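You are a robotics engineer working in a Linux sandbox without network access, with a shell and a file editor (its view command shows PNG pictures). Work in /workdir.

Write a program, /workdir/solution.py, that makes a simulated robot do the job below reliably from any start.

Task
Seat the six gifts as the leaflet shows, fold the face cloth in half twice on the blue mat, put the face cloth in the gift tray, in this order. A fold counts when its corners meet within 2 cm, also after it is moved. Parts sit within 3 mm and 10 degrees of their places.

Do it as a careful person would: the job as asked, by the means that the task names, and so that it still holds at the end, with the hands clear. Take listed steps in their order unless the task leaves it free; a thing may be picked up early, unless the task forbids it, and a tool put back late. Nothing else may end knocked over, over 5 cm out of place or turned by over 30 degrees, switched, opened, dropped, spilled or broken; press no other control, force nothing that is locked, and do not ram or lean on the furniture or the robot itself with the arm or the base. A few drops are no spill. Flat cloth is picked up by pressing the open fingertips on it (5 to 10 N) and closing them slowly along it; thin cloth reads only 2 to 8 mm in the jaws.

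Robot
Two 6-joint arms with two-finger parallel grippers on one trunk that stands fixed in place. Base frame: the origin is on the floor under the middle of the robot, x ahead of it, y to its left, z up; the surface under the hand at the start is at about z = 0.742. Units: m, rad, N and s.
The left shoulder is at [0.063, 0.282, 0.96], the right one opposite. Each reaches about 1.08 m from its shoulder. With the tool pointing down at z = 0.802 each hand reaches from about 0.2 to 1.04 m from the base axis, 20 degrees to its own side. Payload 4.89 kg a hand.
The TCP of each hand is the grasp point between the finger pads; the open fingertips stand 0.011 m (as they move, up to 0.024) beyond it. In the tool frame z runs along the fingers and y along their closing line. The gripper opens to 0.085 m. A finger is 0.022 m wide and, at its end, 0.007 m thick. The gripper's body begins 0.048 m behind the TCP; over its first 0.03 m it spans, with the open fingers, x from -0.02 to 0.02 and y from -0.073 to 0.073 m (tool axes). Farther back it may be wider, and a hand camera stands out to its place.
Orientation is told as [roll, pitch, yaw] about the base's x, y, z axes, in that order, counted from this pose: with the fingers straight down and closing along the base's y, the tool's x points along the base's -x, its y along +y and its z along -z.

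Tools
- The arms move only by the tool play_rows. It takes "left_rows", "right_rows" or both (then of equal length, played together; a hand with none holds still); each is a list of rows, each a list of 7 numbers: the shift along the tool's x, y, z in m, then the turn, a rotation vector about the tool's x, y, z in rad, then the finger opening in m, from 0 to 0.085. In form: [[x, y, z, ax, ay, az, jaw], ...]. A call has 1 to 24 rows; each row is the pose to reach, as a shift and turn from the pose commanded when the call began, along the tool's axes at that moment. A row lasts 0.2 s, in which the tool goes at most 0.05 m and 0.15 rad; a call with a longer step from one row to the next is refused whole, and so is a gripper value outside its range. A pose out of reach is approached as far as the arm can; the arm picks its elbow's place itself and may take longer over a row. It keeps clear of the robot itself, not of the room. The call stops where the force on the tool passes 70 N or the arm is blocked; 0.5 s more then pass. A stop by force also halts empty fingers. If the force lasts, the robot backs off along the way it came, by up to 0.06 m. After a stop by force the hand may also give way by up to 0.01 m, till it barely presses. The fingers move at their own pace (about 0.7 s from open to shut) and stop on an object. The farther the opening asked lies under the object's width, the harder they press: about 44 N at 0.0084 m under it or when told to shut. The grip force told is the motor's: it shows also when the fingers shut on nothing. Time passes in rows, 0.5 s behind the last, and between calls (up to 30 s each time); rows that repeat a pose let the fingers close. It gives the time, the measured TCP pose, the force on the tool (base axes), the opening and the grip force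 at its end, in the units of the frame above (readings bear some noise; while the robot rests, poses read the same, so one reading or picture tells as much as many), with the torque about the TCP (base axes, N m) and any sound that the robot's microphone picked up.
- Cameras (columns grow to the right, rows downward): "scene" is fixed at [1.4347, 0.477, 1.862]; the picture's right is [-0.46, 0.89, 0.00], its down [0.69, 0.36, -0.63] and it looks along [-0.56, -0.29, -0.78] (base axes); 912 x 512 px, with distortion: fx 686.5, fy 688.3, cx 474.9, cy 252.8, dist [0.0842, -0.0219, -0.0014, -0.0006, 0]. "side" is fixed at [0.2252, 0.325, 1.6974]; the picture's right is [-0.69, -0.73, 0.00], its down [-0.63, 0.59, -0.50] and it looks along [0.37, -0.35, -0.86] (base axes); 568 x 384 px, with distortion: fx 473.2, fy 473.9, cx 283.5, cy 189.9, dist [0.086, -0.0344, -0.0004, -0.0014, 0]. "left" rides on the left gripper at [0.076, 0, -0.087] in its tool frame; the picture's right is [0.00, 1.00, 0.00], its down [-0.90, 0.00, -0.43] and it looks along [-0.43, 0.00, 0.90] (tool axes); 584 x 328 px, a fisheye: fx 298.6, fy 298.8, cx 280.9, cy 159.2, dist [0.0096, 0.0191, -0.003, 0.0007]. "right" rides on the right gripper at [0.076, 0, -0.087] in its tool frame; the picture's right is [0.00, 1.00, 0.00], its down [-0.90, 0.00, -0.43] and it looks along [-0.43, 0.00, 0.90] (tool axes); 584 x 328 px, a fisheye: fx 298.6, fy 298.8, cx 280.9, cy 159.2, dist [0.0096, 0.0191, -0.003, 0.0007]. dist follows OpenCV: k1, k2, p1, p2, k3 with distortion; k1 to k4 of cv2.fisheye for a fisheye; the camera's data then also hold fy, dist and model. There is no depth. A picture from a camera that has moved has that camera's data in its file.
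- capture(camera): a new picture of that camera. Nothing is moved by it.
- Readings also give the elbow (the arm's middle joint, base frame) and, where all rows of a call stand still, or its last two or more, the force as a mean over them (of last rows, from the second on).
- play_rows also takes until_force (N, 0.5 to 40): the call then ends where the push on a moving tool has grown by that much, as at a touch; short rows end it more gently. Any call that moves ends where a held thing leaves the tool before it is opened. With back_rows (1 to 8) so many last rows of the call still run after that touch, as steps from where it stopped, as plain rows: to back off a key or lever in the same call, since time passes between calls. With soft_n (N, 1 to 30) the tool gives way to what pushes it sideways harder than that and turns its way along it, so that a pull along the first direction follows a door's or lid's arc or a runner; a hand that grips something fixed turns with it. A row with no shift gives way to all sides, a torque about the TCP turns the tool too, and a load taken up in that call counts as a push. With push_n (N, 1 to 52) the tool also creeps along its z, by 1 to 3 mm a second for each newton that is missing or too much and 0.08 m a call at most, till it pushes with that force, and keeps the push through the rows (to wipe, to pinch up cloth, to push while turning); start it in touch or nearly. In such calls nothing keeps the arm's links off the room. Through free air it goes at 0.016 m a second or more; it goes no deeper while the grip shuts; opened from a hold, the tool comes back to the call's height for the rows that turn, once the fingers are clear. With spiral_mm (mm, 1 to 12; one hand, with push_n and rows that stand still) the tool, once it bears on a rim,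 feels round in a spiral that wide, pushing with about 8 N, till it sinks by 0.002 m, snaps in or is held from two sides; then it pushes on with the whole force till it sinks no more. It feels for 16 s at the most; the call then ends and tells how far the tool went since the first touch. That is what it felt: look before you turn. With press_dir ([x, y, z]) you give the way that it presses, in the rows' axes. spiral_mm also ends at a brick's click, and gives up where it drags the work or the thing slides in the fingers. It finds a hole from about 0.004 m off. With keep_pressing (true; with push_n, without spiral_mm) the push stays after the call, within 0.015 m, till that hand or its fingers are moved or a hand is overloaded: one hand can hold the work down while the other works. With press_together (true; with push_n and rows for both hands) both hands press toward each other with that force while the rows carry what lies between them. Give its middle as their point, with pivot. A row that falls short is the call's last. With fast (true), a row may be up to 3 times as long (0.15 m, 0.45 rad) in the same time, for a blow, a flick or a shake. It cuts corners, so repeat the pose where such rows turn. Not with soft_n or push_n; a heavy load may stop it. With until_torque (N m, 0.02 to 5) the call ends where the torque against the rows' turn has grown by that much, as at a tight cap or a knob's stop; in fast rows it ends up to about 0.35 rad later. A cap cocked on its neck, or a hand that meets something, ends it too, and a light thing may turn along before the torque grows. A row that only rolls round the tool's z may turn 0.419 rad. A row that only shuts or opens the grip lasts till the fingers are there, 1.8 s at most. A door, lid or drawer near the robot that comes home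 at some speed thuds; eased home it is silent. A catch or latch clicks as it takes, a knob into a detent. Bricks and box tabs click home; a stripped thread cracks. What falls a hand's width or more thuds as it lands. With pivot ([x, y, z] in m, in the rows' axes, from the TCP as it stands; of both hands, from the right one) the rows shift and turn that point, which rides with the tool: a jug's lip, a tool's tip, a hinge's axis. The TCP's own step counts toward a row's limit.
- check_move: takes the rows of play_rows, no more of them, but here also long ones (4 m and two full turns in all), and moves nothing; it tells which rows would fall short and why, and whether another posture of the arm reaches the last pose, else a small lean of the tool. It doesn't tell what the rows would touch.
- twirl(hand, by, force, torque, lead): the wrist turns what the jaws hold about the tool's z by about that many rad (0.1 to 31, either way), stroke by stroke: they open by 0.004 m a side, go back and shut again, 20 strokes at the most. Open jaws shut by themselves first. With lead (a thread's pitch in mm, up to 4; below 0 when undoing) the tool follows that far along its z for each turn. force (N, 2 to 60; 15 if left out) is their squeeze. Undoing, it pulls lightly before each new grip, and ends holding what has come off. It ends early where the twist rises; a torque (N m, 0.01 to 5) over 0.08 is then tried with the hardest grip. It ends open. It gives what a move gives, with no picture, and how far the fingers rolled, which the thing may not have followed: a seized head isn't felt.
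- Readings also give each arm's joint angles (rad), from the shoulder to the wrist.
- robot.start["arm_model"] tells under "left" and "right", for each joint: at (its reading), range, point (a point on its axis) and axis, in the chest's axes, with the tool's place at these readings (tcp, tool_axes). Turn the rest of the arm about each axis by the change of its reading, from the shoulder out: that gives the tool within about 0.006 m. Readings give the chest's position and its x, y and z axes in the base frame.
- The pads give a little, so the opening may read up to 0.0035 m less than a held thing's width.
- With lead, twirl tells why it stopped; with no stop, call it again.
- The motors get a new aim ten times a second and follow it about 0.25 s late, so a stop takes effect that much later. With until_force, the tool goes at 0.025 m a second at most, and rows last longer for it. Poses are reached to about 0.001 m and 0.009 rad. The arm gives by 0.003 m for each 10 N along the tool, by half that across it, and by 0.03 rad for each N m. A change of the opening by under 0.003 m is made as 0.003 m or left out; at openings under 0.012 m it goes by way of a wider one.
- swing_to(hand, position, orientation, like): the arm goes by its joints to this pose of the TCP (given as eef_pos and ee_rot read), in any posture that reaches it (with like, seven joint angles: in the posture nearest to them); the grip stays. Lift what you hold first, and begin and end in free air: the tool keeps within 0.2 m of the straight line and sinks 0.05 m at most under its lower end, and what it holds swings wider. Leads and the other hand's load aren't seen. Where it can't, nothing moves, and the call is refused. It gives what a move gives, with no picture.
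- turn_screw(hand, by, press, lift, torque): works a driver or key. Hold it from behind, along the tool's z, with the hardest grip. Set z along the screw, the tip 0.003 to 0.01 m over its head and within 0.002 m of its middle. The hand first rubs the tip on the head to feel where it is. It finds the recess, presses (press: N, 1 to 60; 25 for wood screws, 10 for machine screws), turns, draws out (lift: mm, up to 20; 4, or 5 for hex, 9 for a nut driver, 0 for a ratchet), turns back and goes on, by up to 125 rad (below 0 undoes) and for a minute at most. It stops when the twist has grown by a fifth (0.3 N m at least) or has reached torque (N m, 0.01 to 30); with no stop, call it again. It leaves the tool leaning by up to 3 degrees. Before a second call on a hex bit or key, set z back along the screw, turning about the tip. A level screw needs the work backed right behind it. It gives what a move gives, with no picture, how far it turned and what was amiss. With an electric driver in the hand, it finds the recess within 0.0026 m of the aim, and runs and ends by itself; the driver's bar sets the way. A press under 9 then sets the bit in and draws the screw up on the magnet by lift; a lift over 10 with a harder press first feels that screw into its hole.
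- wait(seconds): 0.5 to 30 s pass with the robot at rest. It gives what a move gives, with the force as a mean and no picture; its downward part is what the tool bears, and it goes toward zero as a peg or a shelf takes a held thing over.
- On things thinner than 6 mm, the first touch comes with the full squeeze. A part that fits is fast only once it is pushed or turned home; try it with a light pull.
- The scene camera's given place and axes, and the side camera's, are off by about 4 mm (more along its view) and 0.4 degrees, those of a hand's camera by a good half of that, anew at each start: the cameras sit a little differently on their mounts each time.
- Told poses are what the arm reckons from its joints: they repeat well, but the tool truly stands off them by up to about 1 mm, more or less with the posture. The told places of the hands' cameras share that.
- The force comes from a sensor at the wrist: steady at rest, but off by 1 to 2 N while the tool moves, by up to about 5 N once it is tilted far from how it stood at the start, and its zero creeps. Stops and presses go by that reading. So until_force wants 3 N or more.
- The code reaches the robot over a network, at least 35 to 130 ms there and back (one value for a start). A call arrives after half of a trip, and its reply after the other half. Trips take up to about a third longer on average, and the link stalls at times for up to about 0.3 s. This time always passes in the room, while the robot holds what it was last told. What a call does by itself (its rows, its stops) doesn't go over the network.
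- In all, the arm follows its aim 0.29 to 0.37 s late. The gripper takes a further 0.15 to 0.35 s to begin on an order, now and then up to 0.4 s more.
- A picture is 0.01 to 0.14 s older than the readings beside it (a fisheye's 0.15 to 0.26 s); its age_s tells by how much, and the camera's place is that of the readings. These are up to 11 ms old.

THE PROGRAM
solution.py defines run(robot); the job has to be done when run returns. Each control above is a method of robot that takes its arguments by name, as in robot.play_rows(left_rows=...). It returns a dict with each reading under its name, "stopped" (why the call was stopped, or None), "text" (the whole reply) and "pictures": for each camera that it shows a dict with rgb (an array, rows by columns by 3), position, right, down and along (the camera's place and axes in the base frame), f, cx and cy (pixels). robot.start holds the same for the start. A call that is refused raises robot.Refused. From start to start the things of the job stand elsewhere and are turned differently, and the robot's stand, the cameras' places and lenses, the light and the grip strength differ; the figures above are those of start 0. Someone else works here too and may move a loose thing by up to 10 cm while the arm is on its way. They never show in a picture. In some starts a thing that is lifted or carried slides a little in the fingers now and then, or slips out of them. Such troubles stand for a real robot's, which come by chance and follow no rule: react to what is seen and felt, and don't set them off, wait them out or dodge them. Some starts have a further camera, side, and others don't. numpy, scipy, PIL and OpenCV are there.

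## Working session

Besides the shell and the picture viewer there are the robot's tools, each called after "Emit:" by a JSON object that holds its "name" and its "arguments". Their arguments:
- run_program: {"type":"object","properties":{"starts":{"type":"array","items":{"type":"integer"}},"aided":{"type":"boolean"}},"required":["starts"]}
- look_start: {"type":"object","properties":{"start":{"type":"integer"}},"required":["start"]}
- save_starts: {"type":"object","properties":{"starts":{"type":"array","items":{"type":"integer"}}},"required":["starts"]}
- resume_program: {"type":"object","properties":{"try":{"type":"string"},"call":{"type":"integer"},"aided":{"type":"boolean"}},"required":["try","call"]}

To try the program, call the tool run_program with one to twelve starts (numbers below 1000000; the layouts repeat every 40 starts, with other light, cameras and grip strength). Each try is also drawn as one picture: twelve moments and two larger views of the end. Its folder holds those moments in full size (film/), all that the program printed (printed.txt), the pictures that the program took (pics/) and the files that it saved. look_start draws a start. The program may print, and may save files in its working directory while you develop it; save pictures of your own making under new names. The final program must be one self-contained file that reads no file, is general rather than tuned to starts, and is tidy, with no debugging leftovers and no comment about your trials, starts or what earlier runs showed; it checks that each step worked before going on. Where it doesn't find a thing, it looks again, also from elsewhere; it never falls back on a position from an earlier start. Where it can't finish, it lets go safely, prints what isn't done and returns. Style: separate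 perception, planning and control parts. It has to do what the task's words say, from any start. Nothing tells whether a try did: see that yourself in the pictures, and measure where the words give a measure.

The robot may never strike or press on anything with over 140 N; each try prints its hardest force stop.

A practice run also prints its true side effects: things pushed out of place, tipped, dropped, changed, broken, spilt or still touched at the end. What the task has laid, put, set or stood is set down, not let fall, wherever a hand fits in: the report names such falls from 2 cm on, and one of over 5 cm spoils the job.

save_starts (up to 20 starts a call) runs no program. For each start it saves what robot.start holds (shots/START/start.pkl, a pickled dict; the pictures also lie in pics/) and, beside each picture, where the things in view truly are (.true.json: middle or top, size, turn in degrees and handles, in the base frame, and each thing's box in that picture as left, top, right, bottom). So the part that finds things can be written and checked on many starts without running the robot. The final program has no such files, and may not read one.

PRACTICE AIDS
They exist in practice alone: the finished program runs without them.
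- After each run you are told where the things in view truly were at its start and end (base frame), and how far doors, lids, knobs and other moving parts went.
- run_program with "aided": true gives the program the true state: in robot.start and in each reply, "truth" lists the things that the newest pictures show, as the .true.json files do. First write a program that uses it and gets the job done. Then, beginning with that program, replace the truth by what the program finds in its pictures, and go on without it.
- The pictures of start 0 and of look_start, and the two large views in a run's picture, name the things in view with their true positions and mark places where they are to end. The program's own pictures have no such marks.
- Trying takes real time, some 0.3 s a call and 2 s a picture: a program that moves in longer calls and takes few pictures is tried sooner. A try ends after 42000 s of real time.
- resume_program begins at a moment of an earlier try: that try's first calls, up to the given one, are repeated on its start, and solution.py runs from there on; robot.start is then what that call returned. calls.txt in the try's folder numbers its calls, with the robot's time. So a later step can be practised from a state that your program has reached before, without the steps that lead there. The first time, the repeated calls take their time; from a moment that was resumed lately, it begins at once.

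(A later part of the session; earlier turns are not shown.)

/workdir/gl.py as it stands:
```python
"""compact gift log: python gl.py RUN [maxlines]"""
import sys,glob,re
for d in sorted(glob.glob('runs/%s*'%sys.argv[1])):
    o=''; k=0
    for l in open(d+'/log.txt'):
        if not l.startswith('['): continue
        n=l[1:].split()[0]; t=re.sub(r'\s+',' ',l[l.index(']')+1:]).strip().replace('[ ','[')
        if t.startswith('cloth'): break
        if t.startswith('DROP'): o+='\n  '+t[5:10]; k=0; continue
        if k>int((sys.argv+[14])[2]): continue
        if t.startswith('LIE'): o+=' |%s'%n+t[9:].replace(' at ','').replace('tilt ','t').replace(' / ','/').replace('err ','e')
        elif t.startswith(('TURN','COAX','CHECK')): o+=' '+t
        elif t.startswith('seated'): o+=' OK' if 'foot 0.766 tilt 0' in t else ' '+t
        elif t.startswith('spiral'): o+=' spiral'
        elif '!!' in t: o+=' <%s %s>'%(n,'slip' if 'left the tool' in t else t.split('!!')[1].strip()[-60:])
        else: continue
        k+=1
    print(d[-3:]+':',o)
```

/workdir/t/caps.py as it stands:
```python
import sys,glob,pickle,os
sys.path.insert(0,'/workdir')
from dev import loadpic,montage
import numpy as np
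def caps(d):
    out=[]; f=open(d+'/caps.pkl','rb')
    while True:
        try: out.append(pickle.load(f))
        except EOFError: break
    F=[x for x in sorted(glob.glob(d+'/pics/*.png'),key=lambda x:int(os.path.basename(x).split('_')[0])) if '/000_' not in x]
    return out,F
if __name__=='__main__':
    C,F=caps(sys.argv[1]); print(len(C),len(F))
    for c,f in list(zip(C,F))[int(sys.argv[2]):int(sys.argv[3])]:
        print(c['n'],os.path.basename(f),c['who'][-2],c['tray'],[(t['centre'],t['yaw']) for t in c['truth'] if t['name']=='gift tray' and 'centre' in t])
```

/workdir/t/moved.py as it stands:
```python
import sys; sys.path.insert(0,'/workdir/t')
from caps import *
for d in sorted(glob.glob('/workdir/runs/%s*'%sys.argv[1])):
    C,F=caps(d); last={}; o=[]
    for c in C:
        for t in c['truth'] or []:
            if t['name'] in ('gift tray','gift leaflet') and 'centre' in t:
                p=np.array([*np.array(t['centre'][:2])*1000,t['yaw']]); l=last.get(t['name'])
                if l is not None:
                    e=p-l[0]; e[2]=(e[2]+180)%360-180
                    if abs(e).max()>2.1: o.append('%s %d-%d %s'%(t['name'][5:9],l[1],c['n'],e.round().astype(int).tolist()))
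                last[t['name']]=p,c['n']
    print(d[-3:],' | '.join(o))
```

Emit:
{"name": "run_program", "arguments": {"starts": [445,453,456,458,422,425,430,431,432,433,423,424], "aided": true}}

```text
start 445: the program ran to its end; ended at 1310 s after 528 calls; force stops 0; side effects: none; picture: runs/059_start445/film.png
truly, at the start (base frame, m): gift tray middle [0.514, 0.178, 0.759], turned -134.0 degrees; face cream jar middle [0.713, 0.279, 0.76], turned -140.0 degrees; serum bottle middle [0.833, 0.326, 0.754], turned -102.0 degrees; eye cream pot middle [0.854, 0.236, 0.756], turned -70.0 degrees; lip balm pot middle [0.791, 0.274, 0.756], turned -45.0 degrees; guest soap middle [0.611, 0.446, 0.754], turned 62.0 degrees; guest soap middle [0.658, 0.362, 0.754], turned 133.0 degrees; face cloth middle [0.836, 0.536, 0.768], its own corners [[0.885, 0.593, 0.745], [0.808, 0.5, 0.745], [0.754, 0.445, 0.745], [0.901, 0.528, 0.773]], 23% lying open; blue mat top [0.689, 0.334, 0.742], turned -141.0 degrees; gift tray top [0.552, 0.141, 0.746], turned -134.0 degrees; gift leaflet middle [0.805, -0.011, 0.873], turned -142.0 degrees
truly, at the end (base frame, m): gift tray middle [0.516, 0.169, 0.759], turned -138.0 degrees; face cream jar middle [0.508, 0.28, 0.784], turned -156.0 degrees; serum bottle middle [0.468, 0.244, 0.778], turned -138.0 degrees; eye cream pot middle [0.449, 0.194, 0.78], turned -108.0 degrees; lip balm pot middle [0.416, 0.232, 0.78], turned -33.0 degrees; guest soap middle [0.416, 0.164, 0.778], turned 42.0 degrees; guest soap middle [0.383, 0.202, 0.778], turned 42.0 degrees; face cloth middle [0.554, 0.124, 0.763], its own corners [[0.57, 0.209, 0.76], [0.564, 0.206, 0.754], [0.565, 0.203, 0.749], [0.557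, 0.208, 0.765]], 25% lying open; blue mat top [0.689, 0.334, 0.742], turned -141.0 degrees; gift tray top [0.551, 0.13, 0.746], turned -138.0 degrees
truly, parts that move: mailer right inner wall turns from 90 (shut) to 0 (open) degrees: 0 at the start, 0 to 0 on the way, 0 at the end; mailer right wall top turns from 90 (shut) to 0 (open) degrees: 0 at the start, 0 to 0 on the way, 0 at the end; mailer right lid wing turns from 90 (shut) to 0 (open) degrees: 0 at the start, 0 to 0 on the way, 0 at the end; mailer right back ear turns from 90 (shut) to 0 (open) degrees: 0 at the start, 0 to 0 on the way, 0 at the end; mailer right outer wall turns from 90 (shut) to 0 (open) degrees: -0 at the start, -0 to -0 on the way, -0 at the end; mailer right front ear turns from 90 (shut) to 0 (open) degrees: -0 at the start, -0 to -0 on the way, -0 at the end
Done: the six gifts are seated, and the face cloth lies folded twice in the tray.

start 453: the program ran to its end; ended at 591 s after 250 calls; force stops 0; side effects: none; picture: runs/059_start453/film.png
truly, at the start (base frame, m): gift tray middle [0.82, 0.018, 0.759], turned -77.0 degrees; face cream jar middle [0.756, 0.305, 0.76], turned 4.0 degrees; serum bottle middle [0.896, 0.411, 0.754], turned -69.0 degrees; eye cream pot middle [0.945, 0.235, 0.756], turned 116.0 degrees; lip balm pot middle [0.844, 0.301, 0.756], turned -73.0 degrees; guest soap middle [0.82, 0.223, 0.754], turned -90.0 degrees; guest soap middle [0.71, 0.218, 0.754], turned 40.0 degrees; face cloth middle [0.679, 0.46, 0.768], its own corners [[0.635, 0.52, 0.745], [0.712, 0.424, 0.748], [0.742, 0.357, 0.745], [0.706, 0.518, 0.759]], 24% lying open; blue mat top [0.796, 0.263, 0.742], turned -78.0 degrees; gift tray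 top [0.872, 0.03, 0.746], turned -77.0 degrees
truly, at the end (base frame, m): gift tray middle [0.821, 0.011, 0.759], turned -79.0 degrees; face cream jar middle [0.722, 0.063, 0.784], turned 16.0 degrees; serum bottle middle [0.732, 0.009, 0.778], turned -79.0 degrees; eye cream pot middle [0.765, -0.031, 0.78], turned 127.0 degrees; lip balm pot middle [0.715, -0.041, 0.78], turned -63.0 degrees; guest soap middle [0.774, -0.076, 0.778], turned -80.0 degrees; guest soap middle [0.726, -0.085, 0.778], turned 101.0 degrees; face cloth middle [0.87, 0.019, 0.761], its own corners [[0.916, 0.085, 0.749], [0.919, 0.082, 0.767], [0.918, 0.096, 0.759], [0.915, 0.091, 0.754]], 26% lying open; blue mat top [0.796, 0.263, 0.742], turned -78.0 degrees; gift tray top [0.873, 0.021, 0.746], turned -79.0 degrees
truly, parts that move: mailer right inner wall turns from 90 (shut) to 0 (open) degrees: 0 at the start, 0 to 0 on the way, 0 at the end; mailer right wall top turns from 90 (shut) to 0 (open) degrees: 0 at the start, 0 to 0 on the way, 0 at the end; mailer right outer wall turns from 90 (shut) to 0 (open) degrees: -0 at the start, -0 to -0 on the way, -0 at the end; mailer right front ear turns from 90 (shut) to 0 (open) degrees: -0 at the start, -0 to -0 on the way, -0 at the end
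Done: the six gifts are seated, and the face cloth lies folded twice in the tray.

start 456: the program ran to its end; ended at 803 s after 312 calls; force stops 0; side effects: none; picture: runs/059_start456/film.png
truly, at the start (base frame, m): gift tray middle [0.753, -0.268, 0.759], turned -98.0 degrees; face cream jar middle [0.968, -0.173, 0.76], turned -62.0 degrees; serum bottle middle [0.794, 0.006, 0.754], turned -81.0 degrees; eye cream pot middle [0.712, 0.093, 0.756], turned 30.0 degrees; lip balm pot middle [0.92, -0.091, 0.756], turned 13.0 degrees; guest soap middle [0.794, -0.07, 0.754], turned 10.0 degrees; guest soap middle [0.708, -0.027, 0.754], turned -44.0 degrees; face cloth middle [0.868, 0.161, 0.768], its own corners [[0.811, 0.214, 0.745], [0.907, 0.134, 0.748], [0.953, 0.082, 0.745], [0.893, 0.218, 0.766]], 24% lying open; blue mat top [0.809, -0.049, 0.742], turned -97.0 degrees; gift tray top [0.805, -0.276, 0.746], turned -98.0 degrees; address label middle [0.946, 0.459, 0.815], turned -97.0 degrees; mailer right inner wall middle [0.808, 0.539, 0.741], turned to 0.0 degrees (shut 90.0, open 0.0)
truly, at the end (base frame, m): gift tray middle [0.759, -0.269, 0.759], turned -99.0 degrees; face cream jar middle [0.684, -0.187, 0.784], turned -71.0 degrees; serum bottle middle [0.675, -0.24, 0.778], turned -99.0 degrees; eye cream pot middle [0.692, -0.29, 0.78], turned 20.0 degrees; lip balm pot middle [0.641, -0.281, 0.78], turned 2.0 degrees; guest soap middle [0.684, -0.334, 0.778], turned 81.0 degrees; guest soap middle [0.635, -0.326, 0.778], turned -99.0 degrees; face cloth middle [0.812, -0.288, 0.76], its own corners [[0.874, -0.239, 0.766], [0.88, -0.245, 0.749], [0.875, -0.227, 0.75], [0.875, -0.227, 0.758]], 25%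 lying open; blue mat top [0.809, -0.049, 0.742], turned -97.0 degrees; gift tray top [0.811, -0.277, 0.746], turned -99.0 degrees
truly, parts that move: mailer right inner wall turns from 90 (shut) to 0 (open) degrees: 0 at the start, 0 to 0 on the way, 0 at the end; mailer right wall top turns from 90 (shut) to 0 (open) degrees: 0 at the start, 0 to 0 on the way, 0 at the end; mailer right outer wall turns from 90 (shut) to 0 (open) degrees: -0 at the start, -0 to -0 on the way, -0 at the end; mailer right back ear turns from 90 (shut) to 0 (open) degrees: 0 at the start, 0 to 0 on the way, 0 at the end; mailer right front ear turns from 90 (shut) to 0 (open) degrees: -0 at the start, -0 to -0 on the way, -0 at the end; mailer right lid wing turns from 90 (shut) to 0 (open) degrees: 0 at the start, 0 to 0 on the way, 0 at the end
Done: the six gifts are seated, and the face cloth lies folded twice in the tray.

start 458: the program ran to its end; ended at 1653 s after 656 calls; force stops 0; side effects: none; picture: runs/059_start458/film.png
truly, at the start (base frame, m): gift tray middle [0.568, -0.213, 0.759], turned -148.0 degrees; face cream jar middle [0.68, -0.029, 0.76], turned -173.0 degrees; serum bottle middle [0.772, 0.033, 0.754], turned 176.0 degrees; eye cream pot middle [0.943, -0.179, 0.756], turned 42.0 degrees; lip balm pot middle [0.713, 0.092, 0.756], turned 53.0 degrees; guest soap middle [0.661, 0.037, 0.754], turned -56.0 degrees; guest soap middle [0.837, -0.088, 0.754], turned 128.0 degrees; face cloth middle [0.963, 0.094, 0.768], its own corners [[0.992, 0.162, 0.745], [0.937, 0.051, 0.745], [0.91, -0.001, 0.745], [1.019, 0.068, 0.747]], 22% lying open; blue mat top [0.791, -0.09, 0.742], turned -145.0 degrees; gift tray top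 [0.596, -0.257, 0.746], turned -148.0 degrees; gift leaflet middle [0.894, -0.445, 0.873], turned -142.0 degrees
truly, at the end (base frame, m): gift tray middle [0.571, -0.212, 0.759], turned -148.0 degrees; face cream jar middle [0.583, -0.1, 0.784], turned -172.0 degrees; serum bottle middle [0.537, -0.129, 0.778], turned -148.0 degrees; eye cream pot middle [0.511, -0.175, 0.78], turned 11.0 degrees; lip balm pot middle [0.484, -0.132, 0.78], turned 55.0 degrees; guest soap middle [0.472, -0.2, 0.778], turned -149.0 degrees; guest soap middle [0.446, -0.157, 0.778], turned -148.0 degrees; face cloth middle [0.597, -0.265, 0.761], its own corners [[0.624, -0.186, 0.759], [0.62, -0.178, 0.765], [0.627, -0.191, 0.771], [0.614, -0.195, 0.749]], 26% lying open; blue mat top [0.791, -0.09, 0.742], turned -145.0 degrees; gift tray top [0.599, -0.257, 0.746], turned -148.0 degrees
truly, parts that move: mailer right inner wall turns from 90 (shut) to 0 (open) degrees: 0 at the start, 0 to 0 on the way, 0 at the end; mailer right wall top turns from 90 (shut) to 0 (open) degrees: 0 at the start, 0 to 0 on the way, 0 at the end; mailer right outer wall turns from 90 (shut) to 0 (open) degrees: -0 at the start, -0 to -0 on the way, -0 at the end; mailer right back ear turns from 90 (shut) to 0 (open) degrees: 0 at the start, 0 to 0 on the way, 0 at the end; mailer right front ear turns from 90 (shut) to 0 (open) degrees: -0 at the start, -0 to -0 on the way, -0 at the end
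Done: the six gifts are seated, and the face cloth lies folded twice in the tray.

start 422: the program ran to its end; ended at 1735 s after 665 calls; force stops 0; side effects: none; picture: runs/059_start422/film.png
truly, at the start (base frame, m): gift tray middle [0.53, 0.16, 0.759], turned -174.0 degrees; face cream jar middle [0.712, 0.023, 0.76], turned -157.0 degrees; serum bottle middle [0.761, 0.113, 0.754], turned -89.0 degrees; eye cream pot middle [0.796, 0.178, 0.756], turned -131.0 degrees; lip balm pot middle [0.787, 0.266, 0.756], turned -9.0 degrees; guest soap middle [0.723, 0.175, 0.754], turned -17.0 degrees; guest soap middle [0.69, 0.272, 0.754], turned -59.0 degrees; face cloth middle [0.998, 0.189, 0.767], its own corners [[1.053, 0.247, 0.745], [0.967, 0.157, 0.747], [0.916, 0.114, 0.745], [1.059, 0.165, 0.753]], 22% lying open; blue mat top [0.785, 0.13, 0.742], turned -172.0 degrees; gift tray top [0.536, 0.107, 0.746], turned -174.0 degrees; gift leaflet middle [0.776, -0.201, 0.873], turned -172.0 degrees
truly, at the end (base frame, m): gift tray middle [0.527, 0.163, 0.759], turned -175.0 degrees; face cream jar middle [0.588, 0.258, 0.784], turned -151.0 degrees; serum bottle middle [0.533, 0.253, 0.778], turned -175.0 degrees; eye cream pot middle [0.49, 0.224, 0.78], turned -125.0 degrees; lip balm pot middle [0.486, 0.274, 0.78], turned -4.0 degrees; guest soap middle [0.445, 0.219, 0.778], turned 5.0 degrees; guest soap middle [0.44, 0.268, 0.778], turned 5.0 degrees; face cloth middle [0.534, 0.118, 0.762], its own corners [[0.592, 0.058, 0.751], [0.58, 0.059, 0.749], [0.588, 0.063, 0.769], [0.598, 0.055, 0.753]], 25% lying open; blue mat top [0.785, 0.13, 0.742], turned -172.0 degrees; gift tray top [0.532, 0.11, 0.746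], turned -175.0 degrees
truly, parts that move: mailer right inner wall turns from 90 (shut) to 0 (open) degrees: 0 at the start, 0 to 0 on the way, 0 at the end; mailer right wall top turns from 90 (shut) to 0 (open) degrees: 0 at the start, 0 to 0 on the way, 0 at the end; mailer right outer wall turns from 90 (shut) to 0 (open) degrees: -0 at the start, -0 to -0 on the way, -0 at the end; mailer right front ear turns from 90 (shut) to 0 (open) degrees: -0 at the start, -0 to -0 on the way, -0 at the end
Done: the six gifts are seated, and the face cloth lies folded twice in the tray.

start 425: the program ran to its end; ended at 625 s after 267 calls; force stops 0; side effects: none; picture: runs/059_start425/film.png
truly, at the start (base frame, m): gift tray middle [0.544, -0.135, 0.759], turned -10.0 degrees; face cream jar middle [0.722, -0.134, 0.76], turned -15.0 degrees; serum bottle middle [0.87, -0.116, 0.754], turned 129.0 degrees; eye cream pot middle [0.806, -0.263, 0.756], turned 47.0 degrees; lip balm pot middle [0.739, 0.004, 0.756], turned 23.0 degrees; guest soap middle [0.876, -0.381, 0.754], turned 38.0 degrees; guest soap middle [0.707, -0.363, 0.754], turned -161.0 degrees; face cloth middle [1.012, -0.177, 0.769], its own corners [[1.08, -0.141, 0.745], [0.971, -0.2, 0.748], [0.911, -0.217, 0.745], [1.057, -0.225, 0.745]], 21% lying open; blue mat top [0.783, -0.187, 0.742], turned 174.0 degrees; gift tray top [0.553, -0.083, 0.746], turned -10.0 degrees; gift leaflet middle [0.651, -0.512, 0.873], turned 171.0 degrees; boxed perfume middle [0.873, -0.79, 0.925], turned 91.0 degrees
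truly, at the end (base frame, m): gift tray middle [0.544, -0.135, 0.759], turned -10.0 degrees; face cream jar middle [0.46, -0.211, 0.784], turned -20.0 degrees; serum bottle middle [0.514, -0.219, 0.778], turned -10.0 degrees; eye cream pot middle [0.564, -0.204, 0.78], turned 37.0 degrees; lip balm pot middle [0.555, -0.253, 0.78], turned 17.0 degrees; guest soap middle [0.609, -0.211, 0.778], turned -10.0 degrees; guest soap middle [0.6, -0.26, 0.778], turned 170.0 degrees; face cloth middle [0.543, -0.078, 0.762], its own corners [[0.594, -0.134, 0.749], [0.596, -0.137, 0.767], [0.594, -0.15, 0.759], [0.596, -0.147, 0.75]], 24% lying open; blue mat top [0.783, -0.187, 0.742], turned 174.0 degrees; gift tray top [0.553, -0.083, 0.746], turned -10.0 degrees
truly, parts that move: mailer right inner wall turns from 90 (shut) to 0 (open) degrees: 0 at the start, 0 to 0 on the way, 0 at the end; mailer right wall top turns from 90 (shut) to 0 (open) degrees: 0 at the start, 0 to 0 on the way, 0 at the end
Done: the six gifts are seated, and the face cloth lies folded twice in the tray.

start 430: the program ran to its end; ended at 863 s after 361 calls; force stops 0; side effects: none; picture: runs/059_start430/film.png
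truly, at the start (base frame, m): gift tray middle [0.388, 0.098, 0.759], turned 15.0 degrees; face cream jar middle [0.818, 0.036, 0.76], turned 11.0 degrees; serum bottle middle [0.617, 0.134, 0.754], turned 124.0 degrees; eye cream pot middle [0.644, -0.12, 0.756], turned -34.0 degrees; lip balm pot middle [0.642, -0.053, 0.756], turned 12.0 degrees; guest soap middle [0.573, 0.014, 0.754], turned -149.0 degrees; guest soap middle [0.565, 0.247, 0.754], turned 101.0 degrees; face cloth middle [0.869, 0.13, 0.768], its own corners [[0.944, 0.157, 0.745], [0.829, 0.108, 0.747], [0.752, 0.088, 0.745], [0.92, 0.1, 0.769]], 24% lying open; blue mat top [0.632, 0.065, 0.742], turned -175.0 degrees; gift tray top [0.375, 0.15, 0.746], turned 15.0 degrees; gift leaflet middle [0.577, -0.275, 0.873], turned -173.0 degrees
truly, at the end (base frame, m): gift tray middle [0.386, 0.101, 0.759], turned 14.0 degrees; face cream jar middle [0.34, -0.001, 0.784], turned 26.0 degrees; serum bottle middle [0.394, 0.012, 0.778], turned 14.0 degrees; eye cream pot middle [0.433, 0.048, 0.78], turned -49.0 degrees; lip balm pot middle [0.444, -0.002, 0.78], turned 24.0 degrees; guest soap middle [0.477, 0.059, 0.778], turned -166.0 degrees; guest soap middle [0.489, 0.01, 0.778], turned 14.0 degrees; face cloth middle [0.38, 0.157, 0.762], its own corners [[0.334, 0.093, 0.75], [0.337, 0.085, 0.754], [0.337, 0.079, 0.76], [0.333, 0.095, 0.77]], 25% lying open; blue mat top [0.632, 0.065, 0.742], turned -175.0 degrees; gift tray top [0.373, 0.153, 0.746], turned 14.0 degrees; gift leaflet middle [0.577, -0.275, 0.873], turned -173.0 degrees
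truly, parts that move: mailer right inner wall turns from 90 (shut) to 0 (open) degrees: 0 at the start, 0 to 0 on the way, 0 at the end; mailer right wall top turns from 90 (shut) to 0 (open) degrees: 0 at the start, 0 to 0 on the way, 0 at the end; mailer right outer wall turns from 90 (shut) to 0 (open) degrees: -0 at the start, -0 to -0 on the way, -0 at the end; mailer right front ear turns from 90 (shut) to 0 (open) degrees: -0 at the start, -0 to -0 on the way, -0 at the end
Done: the six gifts are seated, and the face cloth lies folded twice in the tray.

start 431: the program ran to its end; ended at 670 s after 262 calls; force stops 0; side effects: none; picture: runs/059_start431/film.png
truly, at the start (base frame, m): gift tray middle [0.518, -0.012, 0.759], turned -170.0 degrees; face cream jar middle [0.699, 0.188, 0.76], turned 75.0 degrees; serum bottle middle [0.709, -0.016, 0.754], turned 22.0 degrees; eye cream pot middle [0.886, -0.011, 0.756], turned -173.0 degrees; lip balm pot middle [0.827, 0.045, 0.756], turned -17.0 degrees; guest soap middle [0.711, 0.085, 0.754], turned 38.0 degrees; guest soap middle [0.84, 0.193, 0.754], turned -15.0 degrees; face cloth middle [0.949, 0.132, 0.768], its own corners [[1.011, 0.189, 0.745], [0.92, 0.094, 0.747], [0.854, 0.055, 0.745], [1.003, 0.099, 0.757]], 24% lying open; blue mat top [0.771, 0.034, 0.742], turned -168.0 degrees; gift tray top [0.528, -0.065, 0.746], turned -170.0 degrees; gift leaflet middle [0.717, -0.319, 0.873], turned -168.0 degrees
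truly, at the end (base frame, m): gift tray middle [0.521, -0.014, 0.759], turned -171.0 degrees; face cream jar middle [0.575, 0.083, 0.784], turned 85.0 degrees; serum bottle middle [0.522, 0.075, 0.778], turned -171.0 degrees; eye cream pot middle [0.48, 0.043, 0.78], turned 167.0 degrees; lip balm pot middle [0.472, 0.093, 0.78], turned -7.0 degrees; guest soap middle [0.435, 0.036, 0.778], turned 9.0 degrees; guest soap middle [0.427, 0.085, 0.778], turned 9.0 degrees; face cloth middle [0.534, -0.076, 0.76], its own corners [[0.583, -0.014, 0.766], [0.573, -0.009, 0.749], [0.575, 0.0, 0.754], [0.58, -0.002, 0.762]], 25% lying open; blue mat top [0.771, 0.034, 0.742], turned -168.0 degrees; gift tray top [0.529, -0.066, 0.746], turned -171.0 degrees
truly, parts that move: mailer right inner wall turns from 90 (shut) to 0 (open) degrees: 0 at the start, 0 to 0 on the way, 0 at the end; mailer right wall top turns from 90 (shut) to 0 (open) degrees: 0 at the start, 0 to 0 on the way, 0 at the end; mailer right front ear turns from 90 (shut) to 0 (open) degrees: -0 at the start, -0 to -0 on the way, -0 at the end; mailer right outer wall turns from 90 (shut) to 0 (open) degrees: -0 at the start, -0 to -0 on the way, -0 at the end
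Done: the six gifts are seated, and the face cloth lies folded twice in the tray.

start 432: the program ran to its end; ended at 546 s after 229 calls; force stops 0; side effects: none; picture: runs/059_start432/film.png
truly, at the start (base frame, m): gift tray middle [0.552, -0.163, 0.759], turned -154.0 degrees; face cream jar middle [0.787, -0.01, 0.76], turned -175.0 degrees; serum bottle middle [0.627, 0.111, 0.754], turned 29.0 degrees; eye cream pot middle [0.703, -0.02, 0.756], turned -45.0 degrees; lip balm pot middle [0.741, 0.078, 0.756], turned -2.0 degrees; guest soap middle [0.808, -0.117, 0.754], turned 109.0 degrees; guest soap middle [0.445, 0.013, 0.754], turned -174.0 degrees; face cloth middle [0.839, 0.197, 0.769], its own corners [[0.877, 0.262, 0.745], [0.823, 0.159, 0.748], [0.771, 0.098, 0.745], [0.895, 0.195, 0.764]], 23% lying open; blue mat top [0.722, 0.006, 0.742], turned -144.0 degrees; gift tray top [0.575, -0.211, 0.746], turned -154.0 degrees; gift leaflet middle [0.841, -0.347, 0.873], turned -147.0 degrees
truly, at the end (base frame, m): gift tray middle [0.547, -0.169, 0.759], turned -155.0 degrees; face cream jar middle [0.573, -0.06, 0.784], turned 179.0 degrees; serum bottle middle [0.524, -0.083, 0.778], turned -155.0 degrees; eye cream pot middle [0.492, -0.125, 0.78], turned -50.0 degrees; lip balm pot middle [0.471, -0.079, 0.78], turned -7.0 degrees; guest soap middle [0.45, -0.145, 0.778], turned 25.0 degrees; guest soap middle [0.429, -0.099, 0.778], turned -155.0 degrees; face cloth middle [0.566, -0.224, 0.761], its own corners [[0.598, -0.138, 0.764], [0.602, -0.153, 0.772], [0.591, -0.148, 0.753], [0.588, -0.143, 0.757]], 26% lying open; blue mat top [0.722, 0.006, 0.742], turned -144.0 degrees; gift tray top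 [0.569, -0.217, 0.746], turned -155.0 degrees
truly, parts that move: mailer right inner wall turns from 90 (shut) to 0 (open) degrees: 0 at the start, 0 to 0 on the way, 0 at the end; mailer right wall top turns from 90 (shut) to 0 (open) degrees: 0 at the start, 0 to 0 on the way, 0 at the end; mailer right outer wall turns from 90 (shut) to 0 (open) degrees: -0 at the start, -0 to -0 on the way, -0 at the end; mailer right front ear turns from 90 (shut) to 0 (open) degrees: -0 at the start, -0 to -0 on the way, -0 at the end; mailer right back ear turns from 90 (shut) to 0 (open) degrees: 0 at the start, 0 to 0 on the way, 0 at the end; mailer right lid wing turns from 90 (shut) to 0 (open) degrees: 0 at the start, 0 to 0 on the way, 0 at the end
Done: the six gifts are seated, and the face cloth lies folded twice in the tray.

start 433: the program ran to its end; ended at 756 s after 329 calls; force stops 0; side effects: none; picture: runs/059_start433/film.png
truly, at the start (base frame, m): gift tray middle [0.477, -0.1, 0.759], turned -144.0 degrees; face cream jar middle [0.634, 0.123, 0.76], turned -56.0 degrees; serum bottle middle [0.708, 0.015, 0.754], turned 42.0 degrees; eye cream pot middle [0.734, -0.099, 0.756], turned -77.0 degrees; lip balm pot middle [0.819, -0.155, 0.756], turned 5.0 degrees; guest soap middle [0.8, -0.061, 0.754], turned -172.0 degrees; guest soap middle [0.597, -0.003, 0.754], turned 63.0 degrees; face cloth middle [0.896, 0.166, 0.766], its own corners [[0.945, 0.216, 0.745], [0.873, 0.127, 0.749], [0.812, 0.076, 0.745], [0.957, 0.143, 0.774]], 25% lying open; blue mat top [0.714, -0.01, 0.742], turned -145.0 degrees; gift tray top [0.508, -0.143, 0.746], turned -144.0 degrees; gift leaflet middle [0.84, -0.331, 0.873],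 turned -146.0 degrees
truly, at the end (base frame, m): gift tray middle [0.477, -0.099, 0.759], turned -144.0 degrees; face cream jar middle [0.481, 0.013, 0.784], turned -49.0 degrees; serum bottle middle [0.438, -0.02, 0.778], turned -143.0 degrees; eye cream pot middle [0.415, -0.067, 0.78], turned -68.0 degrees; lip balm pot middle [0.385, -0.026, 0.78], turned -19.0 degrees; guest soap middle [0.378, -0.094, 0.778], turned -144.0 degrees; guest soap middle [0.349, -0.053, 0.778], turned 37.0 degrees; face cloth middle [0.499, -0.144, 0.76], its own corners [[0.577, -0.145, 0.749], [0.575, -0.156, 0.768], [0.588, -0.152, 0.758], [0.582, -0.142, 0.755]], 25% lying open; blue mat top [0.714, -0.01, 0.742], turned -145.0 degrees; gift tray top [0.509, -0.142, 0.746], turned -144.0 degrees
truly, parts that move: mailer right inner wall turns from 90 (shut) to 0 (open) degrees: 0 at the start, 0 to 0 on the way, 0 at the end; mailer right wall top turns from 90 (shut) to 0 (open) degrees: 0 at the start, 0 to 0 on the way, 0 at the end; mailer right outer wall turns from 90 (shut) to 0 (open) degrees: -0 at the start, -0 to -0 on the way, -0 at the end; mailer right back ear turns from 90 (shut) to 0 (open) degrees: 0 at the start, 0 to 0 on the way, 0 at the end; mailer right lid wing turns from 90 (shut) to 0 (open) degrees: 0 at the start, 0 to 0 on the way, 0 at the end
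Done: the six gifts are seated, and the face cloth lies folded twice in the tray.

start 423: the program ran to its end; ended at 600 s after 258 calls; force stops 0; side effects: none; picture: runs/059_start423/film.png
truly, at the start (base frame, m): gift tray middle [0.363, -0.057, 0.759], turned 178.0 degrees; face cream jar middle [0.619, -0.235, 0.76], turned 145.0 degrees; serum bottle middle [0.65, 0.059, 0.754], turned 150.0 degrees; eye cream pot middle [0.517, -0.075, 0.756], turned -99.0 degrees; lip balm pot middle [0.558, 0.084, 0.756], turned 130.0 degrees; guest soap middle [0.544, -0.159, 0.754], turned 21.0 degrees; guest soap middle [0.458, 0.138, 0.754], turned 76.0 degrees; face cloth middle [0.831, -0.016, 0.768], its own corners [[0.903, 0.014, 0.745], [0.793, -0.038, 0.747], [0.721, -0.065, 0.745], [0.887, -0.053, 0.774]], 25% lying open; blue mat top [0.615, -0.066, 0.742], turned -179.0 degrees; gift tray top [0.361, -0.11, 0.746], turned 178.0 degrees; gift leaflet middle [0.497, -0.417, 0.873], turned -179.0 degrees
truly, at the end (base frame, m): gift tray middle [0.365, -0.058, 0.759], turned 177.0 degrees; face cream jar middle [0.439, 0.027, 0.784], turned 142.0 degrees; serum bottle middle [0.385, 0.029, 0.778], turned 177.0 degrees; eye cream pot middle [0.337, 0.006, 0.78], turned -102.0 degrees; lip balm pot middle [0.34, 0.057, 0.78], turned 130.0 degrees; guest soap middle [0.292, 0.009, 0.778], turned -3.0 degrees; guest soap middle [0.294, 0.059, 0.778], turned -3.0 degrees; face cloth middle [0.369, -0.112, 0.762], its own corners [[0.31, -0.17, 0.749], [0.305, -0.165, 0.767], [0.309, -0.176, 0.759], [0.313, -0.178, 0.753]], 26% lying open; blue mat top [0.615, -0.066, 0.742], turned -179.0 degrees; gift tray top [0.363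, -0.111, 0.746], turned 177.0 degrees; gift leaflet middle [0.497, -0.417, 0.873], turned -179.0 degrees
truly, parts that move: mailer right inner wall turns from 90 (shut) to 0 (open) degrees: 0 at the start, 0 to 0 on the way, 0 at the end; mailer right wall top turns from 90 (shut) to 0 (open) degrees: 0 at the start, 0 to 0 on the way, 0 at the end; mailer right outer wall turns from 90 (shut) to 0 (open) degrees: -0 at the start, -0 to -0 on the way, -0 at the end; mailer right front ear turns from 90 (shut) to 0 (open) degrees: -0 at the start, -0 to -0 on the way, -0 at the end
Done: the six gifts are seated, and the face cloth lies folded twice in the tray.

start 424: the program ran to its end; ended at 1163 s after 458 calls; force stops 0; side effects: none; picture: runs/059_start424/film.png
truly, at the start (base frame, m): gift tray middle [0.435, -0.147, 0.759], turned 177.0 degrees; face cream jar middle [0.646, -0.302, 0.76], turned -173.0 degrees; serum bottle middle [0.629, -0.177, 0.754], turned -63.0 degrees; eye cream pot middle [0.579, -0.295, 0.756], turned 98.0 degrees; lip balm pot middle [0.767, -0.027, 0.756], turned -23.0 degrees; guest soap middle [0.441, -0.346, 0.754], turned -151.0 degrees; guest soap middle [0.683, -0.078, 0.754], turned -71.0 degrees; face cloth middle [0.924, -0.258, 0.766], its own corners [[1.001, -0.268, 0.745], [0.881, -0.281, 0.749], [0.8, -0.268, 0.745], [0.956, -0.301, 0.787]], 26% lying open; blue mat top [0.677, -0.219, 0.742], turned 172.0 degrees; gift tray top [0.432, -0.2, 0.746], turned 177.0 degrees; gift leaflet middle [0.568, -0.545, 0.873], turned 171.0 degrees; boxed perfume middle [0.749, -0.824, 0.925], turned 89.0 degrees; boxed perfume middle [0.822, -0.833, 0.925], turned 86.0 degrees
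truly, at the end (base frame, m): gift tray middle [0.441, -0.146, 0.759], turned 176.0 degrees; face cream jar middle [0.517, -0.063, 0.784], turned -175.0 degrees; serum bottle middle [0.463, -0.059, 0.778], turned 176.0 degrees; eye cream pot middle [0.415, -0.081, 0.78], turned 96.0 degrees; lip balm pot middle [0.419, -0.03, 0.78], turned -27.0 degrees; guest soap middle [0.369, -0.077, 0.778], turned 176.0 degrees; guest soap middle [0.373, -0.026, 0.778], turned -5.0 degrees; face cloth middle [0.435, -0.193, 0.762], its own corners [[0.486, -0.253, 0.767], [0.497, -0.257, 0.76], [0.498, -0.254, 0.754], [0.49, -0.25, 0.749]], 26% lying open; blue mat top [0.677, -0.219, 0.742], turned 172.0 degrees; gift tray top [0.437, -0.199, 0.746], turned 176.0 degrees; gift leaflet middle [0.568, -0.545, 0.873], turned 171.0 degrees
truly, parts that move: mailer right inner wall turns from 90 (shut) to 0 (open) degrees: 0 at the start, 0 to 0 on the way, 0 at the end; mailer right wall top turns from 90 (shut) to 0 (open) degrees: 0 at the start, 0 to 0 on the way, 0 at the end; mailer right back ear turns from 90 (shut) to 0 (open) degrees: 0 at the start, 0 to 0 on the way, 0 at the end; mailer right outer wall turns from 90 (shut) to 0 (open) degrees: -0 at the start, -0 to -0 on the way, -0 at the end
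Done: the six gifts are seated, and the face cloth lies folded twice in the tray.
```

```bash
cd /workdir; python cl.py 059; python gl.py 059; python t/moved.py 059
```

```text
422:  .24p .51p .50pp .62pp 1.u12ss 1.u15ss 1.u5ss 1.u6
  [221] sl 1.05 0.45ss .53 F1m[17 -4] F1s[11 -6] n F1s[12 -3] g18s .28
    [266] F2 u [0 11 9 -4] v [0 -1 -7 2] z [3 13 17 21] S17.0 g15s .26 n
    [293] END u [0 8 1 -15] v [0 3 8 18] z [7 13 20 21] S27.3 top err [1 -1] outer err [11 -3]  <295 its corners lie 28 mm apart> .28p .51p .50pp <340 a hand fell short right(row 2: the arm would mee> .40g .41pp .48pp .46pp .91gg 1.u15ss 1.u6
  [444] sl 0.6 0.6ss .54 F1m[14 8] F1s[12 0] g13s .28
    [480] F2 u [0 12 13 -3] v [0 1 1 -5] z [3 10 15 25] S17.3 <480 its corners lie 18 mm apart> .30p .51p .50p .43p .50pp .40g .52pp 1.u10ss 1.u6
  [594] sl 0.6 0.6ss .54 F1m[16 6] F1s[13 -1] g15s .27
    [630] F2 u [0 11 12 -2] v [0 -4 0 -6] z [5 10 14 26] S15.5 g17s .24 n
    [655] END u [0 12 18 8] v [0 0 2 -5] z [7 9 11 27] S18.4 g13
  DONE 0.25 0.782 margin -5
   real 3653
423:  .27p .44pp .39pp .98u10ss 1.u5
  [175] sl 0.0 0.0ss .53 F1m[16 -6] F1s[7 -7] n F1s[10 -3] g17s .28
    [222] F2 u [0 8 6 -5] v [0 -4 -5 1] z [3 8 13 23] S13.9 g17s .26 n
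    [247] END u [0 8 6 -5] v [0 -4 1 5] z [7 11 17 25] S15.3 g14
  DONE 0.26 0.781 margin -17
   real 1177
424:  .28p .47pp .40pg .47pg .47g .46pg .62pg .72pg .39pp .57pp .77gg 1.u20ss 1.u5
  [368] sl 0.15 0.0ss .53 F1m[18 4] n F1m[12 1] F1s[9 -5] n F1s[11 -4] g12s .27
    [423] F2 u [0 10 8 -4] v [0 -3 -5 -6] z [3 13 23 26] S14.0 g14s .25 n
    [449] END u [0 8 8 -4] v [0 3 6 3] z [7 12 18 25] S12.0 top err [-1 0] outer err [-3 -11]  g11
  DONE 0.26 0.781 margin -12
   real 2405
425:  .25p .52pp .42pg .94u27ss 1.u5
  [181] sl 0.3 0.3ss .54 F1m[12 8] n F1m[12 3] F1s[14 -1] g14s .27
    [232] F2 u [0 13 9 0] v [0 -2 -1 -4] z [3 9 16 26] S14.0 g14s .17 n
    [258] END u [0 12 16 3] v [0 4 3 3] z [7 8 17 25] S16.0 g13
  DONE 0.24 0.783 margin -13
   real 1230
430:  .26p .38pp .65pp 1.u4
  [156] sl 0.0 0.0ss .53 F1m[14 8] n F1m[12 4] F1s[12 -1] g12s .27
    [207] F2 u [0 10 8 -5] v [0 -1 3 0] z [3 10 21 29] S15.3 <207 its corners lie 18 mm apart> .28p .39pg .63pp 1.u13ss 1.u4
  [278] sl 0.0 0.0ss .53 F1m[16 10] n F1m[9 1] F1s[8 -1] g9s .27
    [326] F2 u [0 5 10 -5] v [0 1 -1 2] z [3 9 14 21] S15.0 g15s .24 n
    [352] END u [0 8 14 -2] v [0 -1 0 1] z [8 12 18 28] S16.5 g17
  DONE 0.25 0.782 margin -14
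   real 1738
431:  .25p .49pp .58pp .93gg 1.u6
  [186] sl 0.0 0.0ss .54 F1m[14 3] F1s[12 -2] g13s .28
    [227] F2 u [0 11 11 2] v [0 -1 1 -1] z [3 9 18 22] S11.4 g13s .25 n
    [253] END u [0 9 6 -6] v [0 3 8 9] z [7 12 20 24] S16.1 g15
  DONE 0.25 0.78 margin -7
   real 1184
432:  .24p .63pp 1.u6
  [142] sl 0.0 0.0ss .54 F1m[11 10] F1s[11 -6] n F1s[13 -5] g12s .28
    [193] F2 u [0 11 12 -2] v [0 -6 0 -5] z [3 7 11 24] S15.3 g16s .25 n
    [220] END u [0 6 7 -8] v [0 -1 10 9] z [11 15 22 30] S17.2 g17
  DONE 0.26 0.779 margin -13
   real 934
433:  .26p .47pp .45pp .77gg 1.u9
  [219] sl 0.0 0.0ss .53 F1m[13 11] n F1m[8 0] F1s[8 -3] n F1s[11 -1] g12s .27
    [281] F2 u [0 10 6 3] v [0 -2 10 3] z [3 8 13 20] S12.5 n
    [292] F2 u [0 10 6 -2] v [0 -2 10 0] z [3 8 13 20] S12.5 g17s .25 n
    [319] END u [0 6 4 -9] v [0 1 12 7] z [7 13 16 26] S15.7 g13
  DONE 0.25 0.778 margin -17
   real 1308
445:  .25p .52p .48 <197 the fingers did not get the face cloth [(0.0492,> .47g .49p .54p .51pp .52pg .42g .50g .50g .51pg .90g .55pg .53gg .90 <387 the fingers did not get the face cloth [(0.0, 27> .89gg .84gg .85gg 1.u5
  [448] sl 0.0 0.15ss .54 F1m[13 -5] F1s[8 -14] n F1s[9 -1] g14s .28
    [493] F2 u [0 7 10 -1] v [0 -1 -2 2] z [3 10 15 28] S11.4 g11s .25 n
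    [519] END u [0 1 8 -3] v [0 3 2 9] z [7 12 18 23] S13.0 g14
  DONE 0.25 0.78 margin -11
   real 2664
453:  .25p .45pp .64pp 1.u9
  [168] sl 0.0 0.0ss .54 F1m[15 17] n F1m[10 5] F1s[10 -5] g12s .27
    [215] F2 u [0 7 8 -4] v [0 0 0 -3] z [3 11 16 21] S12.5 g13s .26 n
    [240] END u [0 6 11 -3] v [0 -1 3 3] z [7 12 17 25] S14.0 g14
  DONE 0.26 0.781 margin -7
   real 1107
456:  .25p .45pg .46pp .71gg .38pg .62pp 1.u13ss 1.u7
  [234] sl 0.0 0.0ss .53 F1m[14 5] F1s[15 1] g15s .27
    [275] F2 u [0 15 14 2] v [0 0 0 -3] z [3 8 16 23] S15.1 g15s .26 n
    [302] END u [0 17 17 5] v [0 -7 -7 -7] z [7 8 16 24] S18.7 g18
  DONE 0.25 0.778 margin -20
   real 1700
458:  .18p .38pp .41pg .34g .48pp 1.u26 <283 the face cloth has moved> 1.u25 <293 the face cloth has moved> 1.u26ss 1.u6
  [318] sl 0.0 0.0ss .54 F1m[14 9] F1s[13 0] g14s .27
    [358] F2 u [0 12 8 -5] v [0 1 2 -2] z [4 11 18 25] S17.3 <358 its corners lie 19 mm apart> .27 <367 the face cloth has moved> .26p .52p .58pp .73gg 1.u3
  [435] sl 0.3 0.3ss .54 F1m[12 5] F1s[9 -5] n F1s[7 -1] g13s .28
    [488] F2 u [0 7 14 0] v [0 3 -2 -4] z [4 10 22 23] S14.3 g17s .26 n
    [515] END u [0 0 3 -15] v [0 14 20 26] z [7 10 15 18] S30.0 top err [2 -1] outer err [1 -7]  <517 its corners lie 29 mm apart> .28p .34p .54pp .90gg 1.u5
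  [583] sl 0.0 0.3ss .54 F1m[14 2] F1s[10 0] g13s .28
    [620] F2 u [0 9 13 -1] v [0 0 2 0] z [3 7 12 23] S14.3 g15s .25 n
    [647] END u [0 4 13 -2] v [0 13 13 13] z [7 17 23 29] S18.0 g16
  DONE 0.26 0.778 margin -17
   real 3233
422:  OK spiral OK OK OK spiral OK OK CHECK 6 []
423:  spiral OK OK OK spiral OK OK OK CHECK 6 []
424:  <14 eam jar is not in the fingers [(0.0853, 0.1), (0.0418, 0.0)]> |350.30[-106 -85] 57 t49/0 e304 |570.91[-164 211] 18 t0/0 e1 OK OK spiral OK OK OK OK CHECK 6 []
425:  OK OK OK OK OK OK CHECK 6 []
430:  OK spiral OK OK OK OK OK CHECK 6 []
431:  spiral OK OK OK spiral OK OK OK CHECK 6 []
432:  spiral OK OK OK OK spiral OK OK CHECK 6 []
433:  OK OK OK OK <75 slip> |96 0.30[19 -50] 75 t69/0 e189 |117 0.91[-262 148] 13 t0/0 e1 OK OK CHECK 6 []
445:  spiral OK OK <48 eam pot is not in the fingers [(0.0284, 0.0), (0.0853, 0.0)]> |73 0.28[-9 -73] 45 t130/0 e324 |96 0.85[-228 163] 16 t0/0 e2 spiral OK OK OK OK CHECK 6 []
453:  OK spiral OK OK OK OK OK CHECK 6 []
456:  spiral OK OK OK spiral OK spiral OK OK CHECK 6 []
458:  spiral OK <31 slip> |52 0.15[-15 -133] 46 t9/0 e248 |74 0.73[-257 -100] 11 t0/0 e2 OK spiral OK OK <126 ey soap is not in the fingers [(0.0244, 0.0), (0.0853, 0.1)]> |140 0.27[21 -62] 72 t17/0 e208 |162 0.90[-172 -109] 13 t0/0 e2 OK OK CHECK 6 []
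422 tray 34-41 [-3, 3, -1]
423 
424 tray 100-107 [3, 2, -2] | tray 134-140 [3, -1, 1]
425 
430 tray 33-40 [-2, 3, -1]
431 tray 83-89 [3, 0, -1]
432 tray 78-85 [-5, -6, -1]
433 
445 tray 105-112 [1, -7, -4]
453 tray 36-43 [1, -7, -2]
456 tray 64-71 [7, -3, 1] | tray 79-86 [-3, 2, -2]
458 
```

```bash
cd /workdir; ls runs/059_start433/film
```

```text
00_0s.png
01_47s.png
02_73s.png
03_108s.png
04_140s.png
05_175s.png
06_218s.png
07_281s.png
08_361s.png
09_506s.png
10_627s.png
11_756s.png
```

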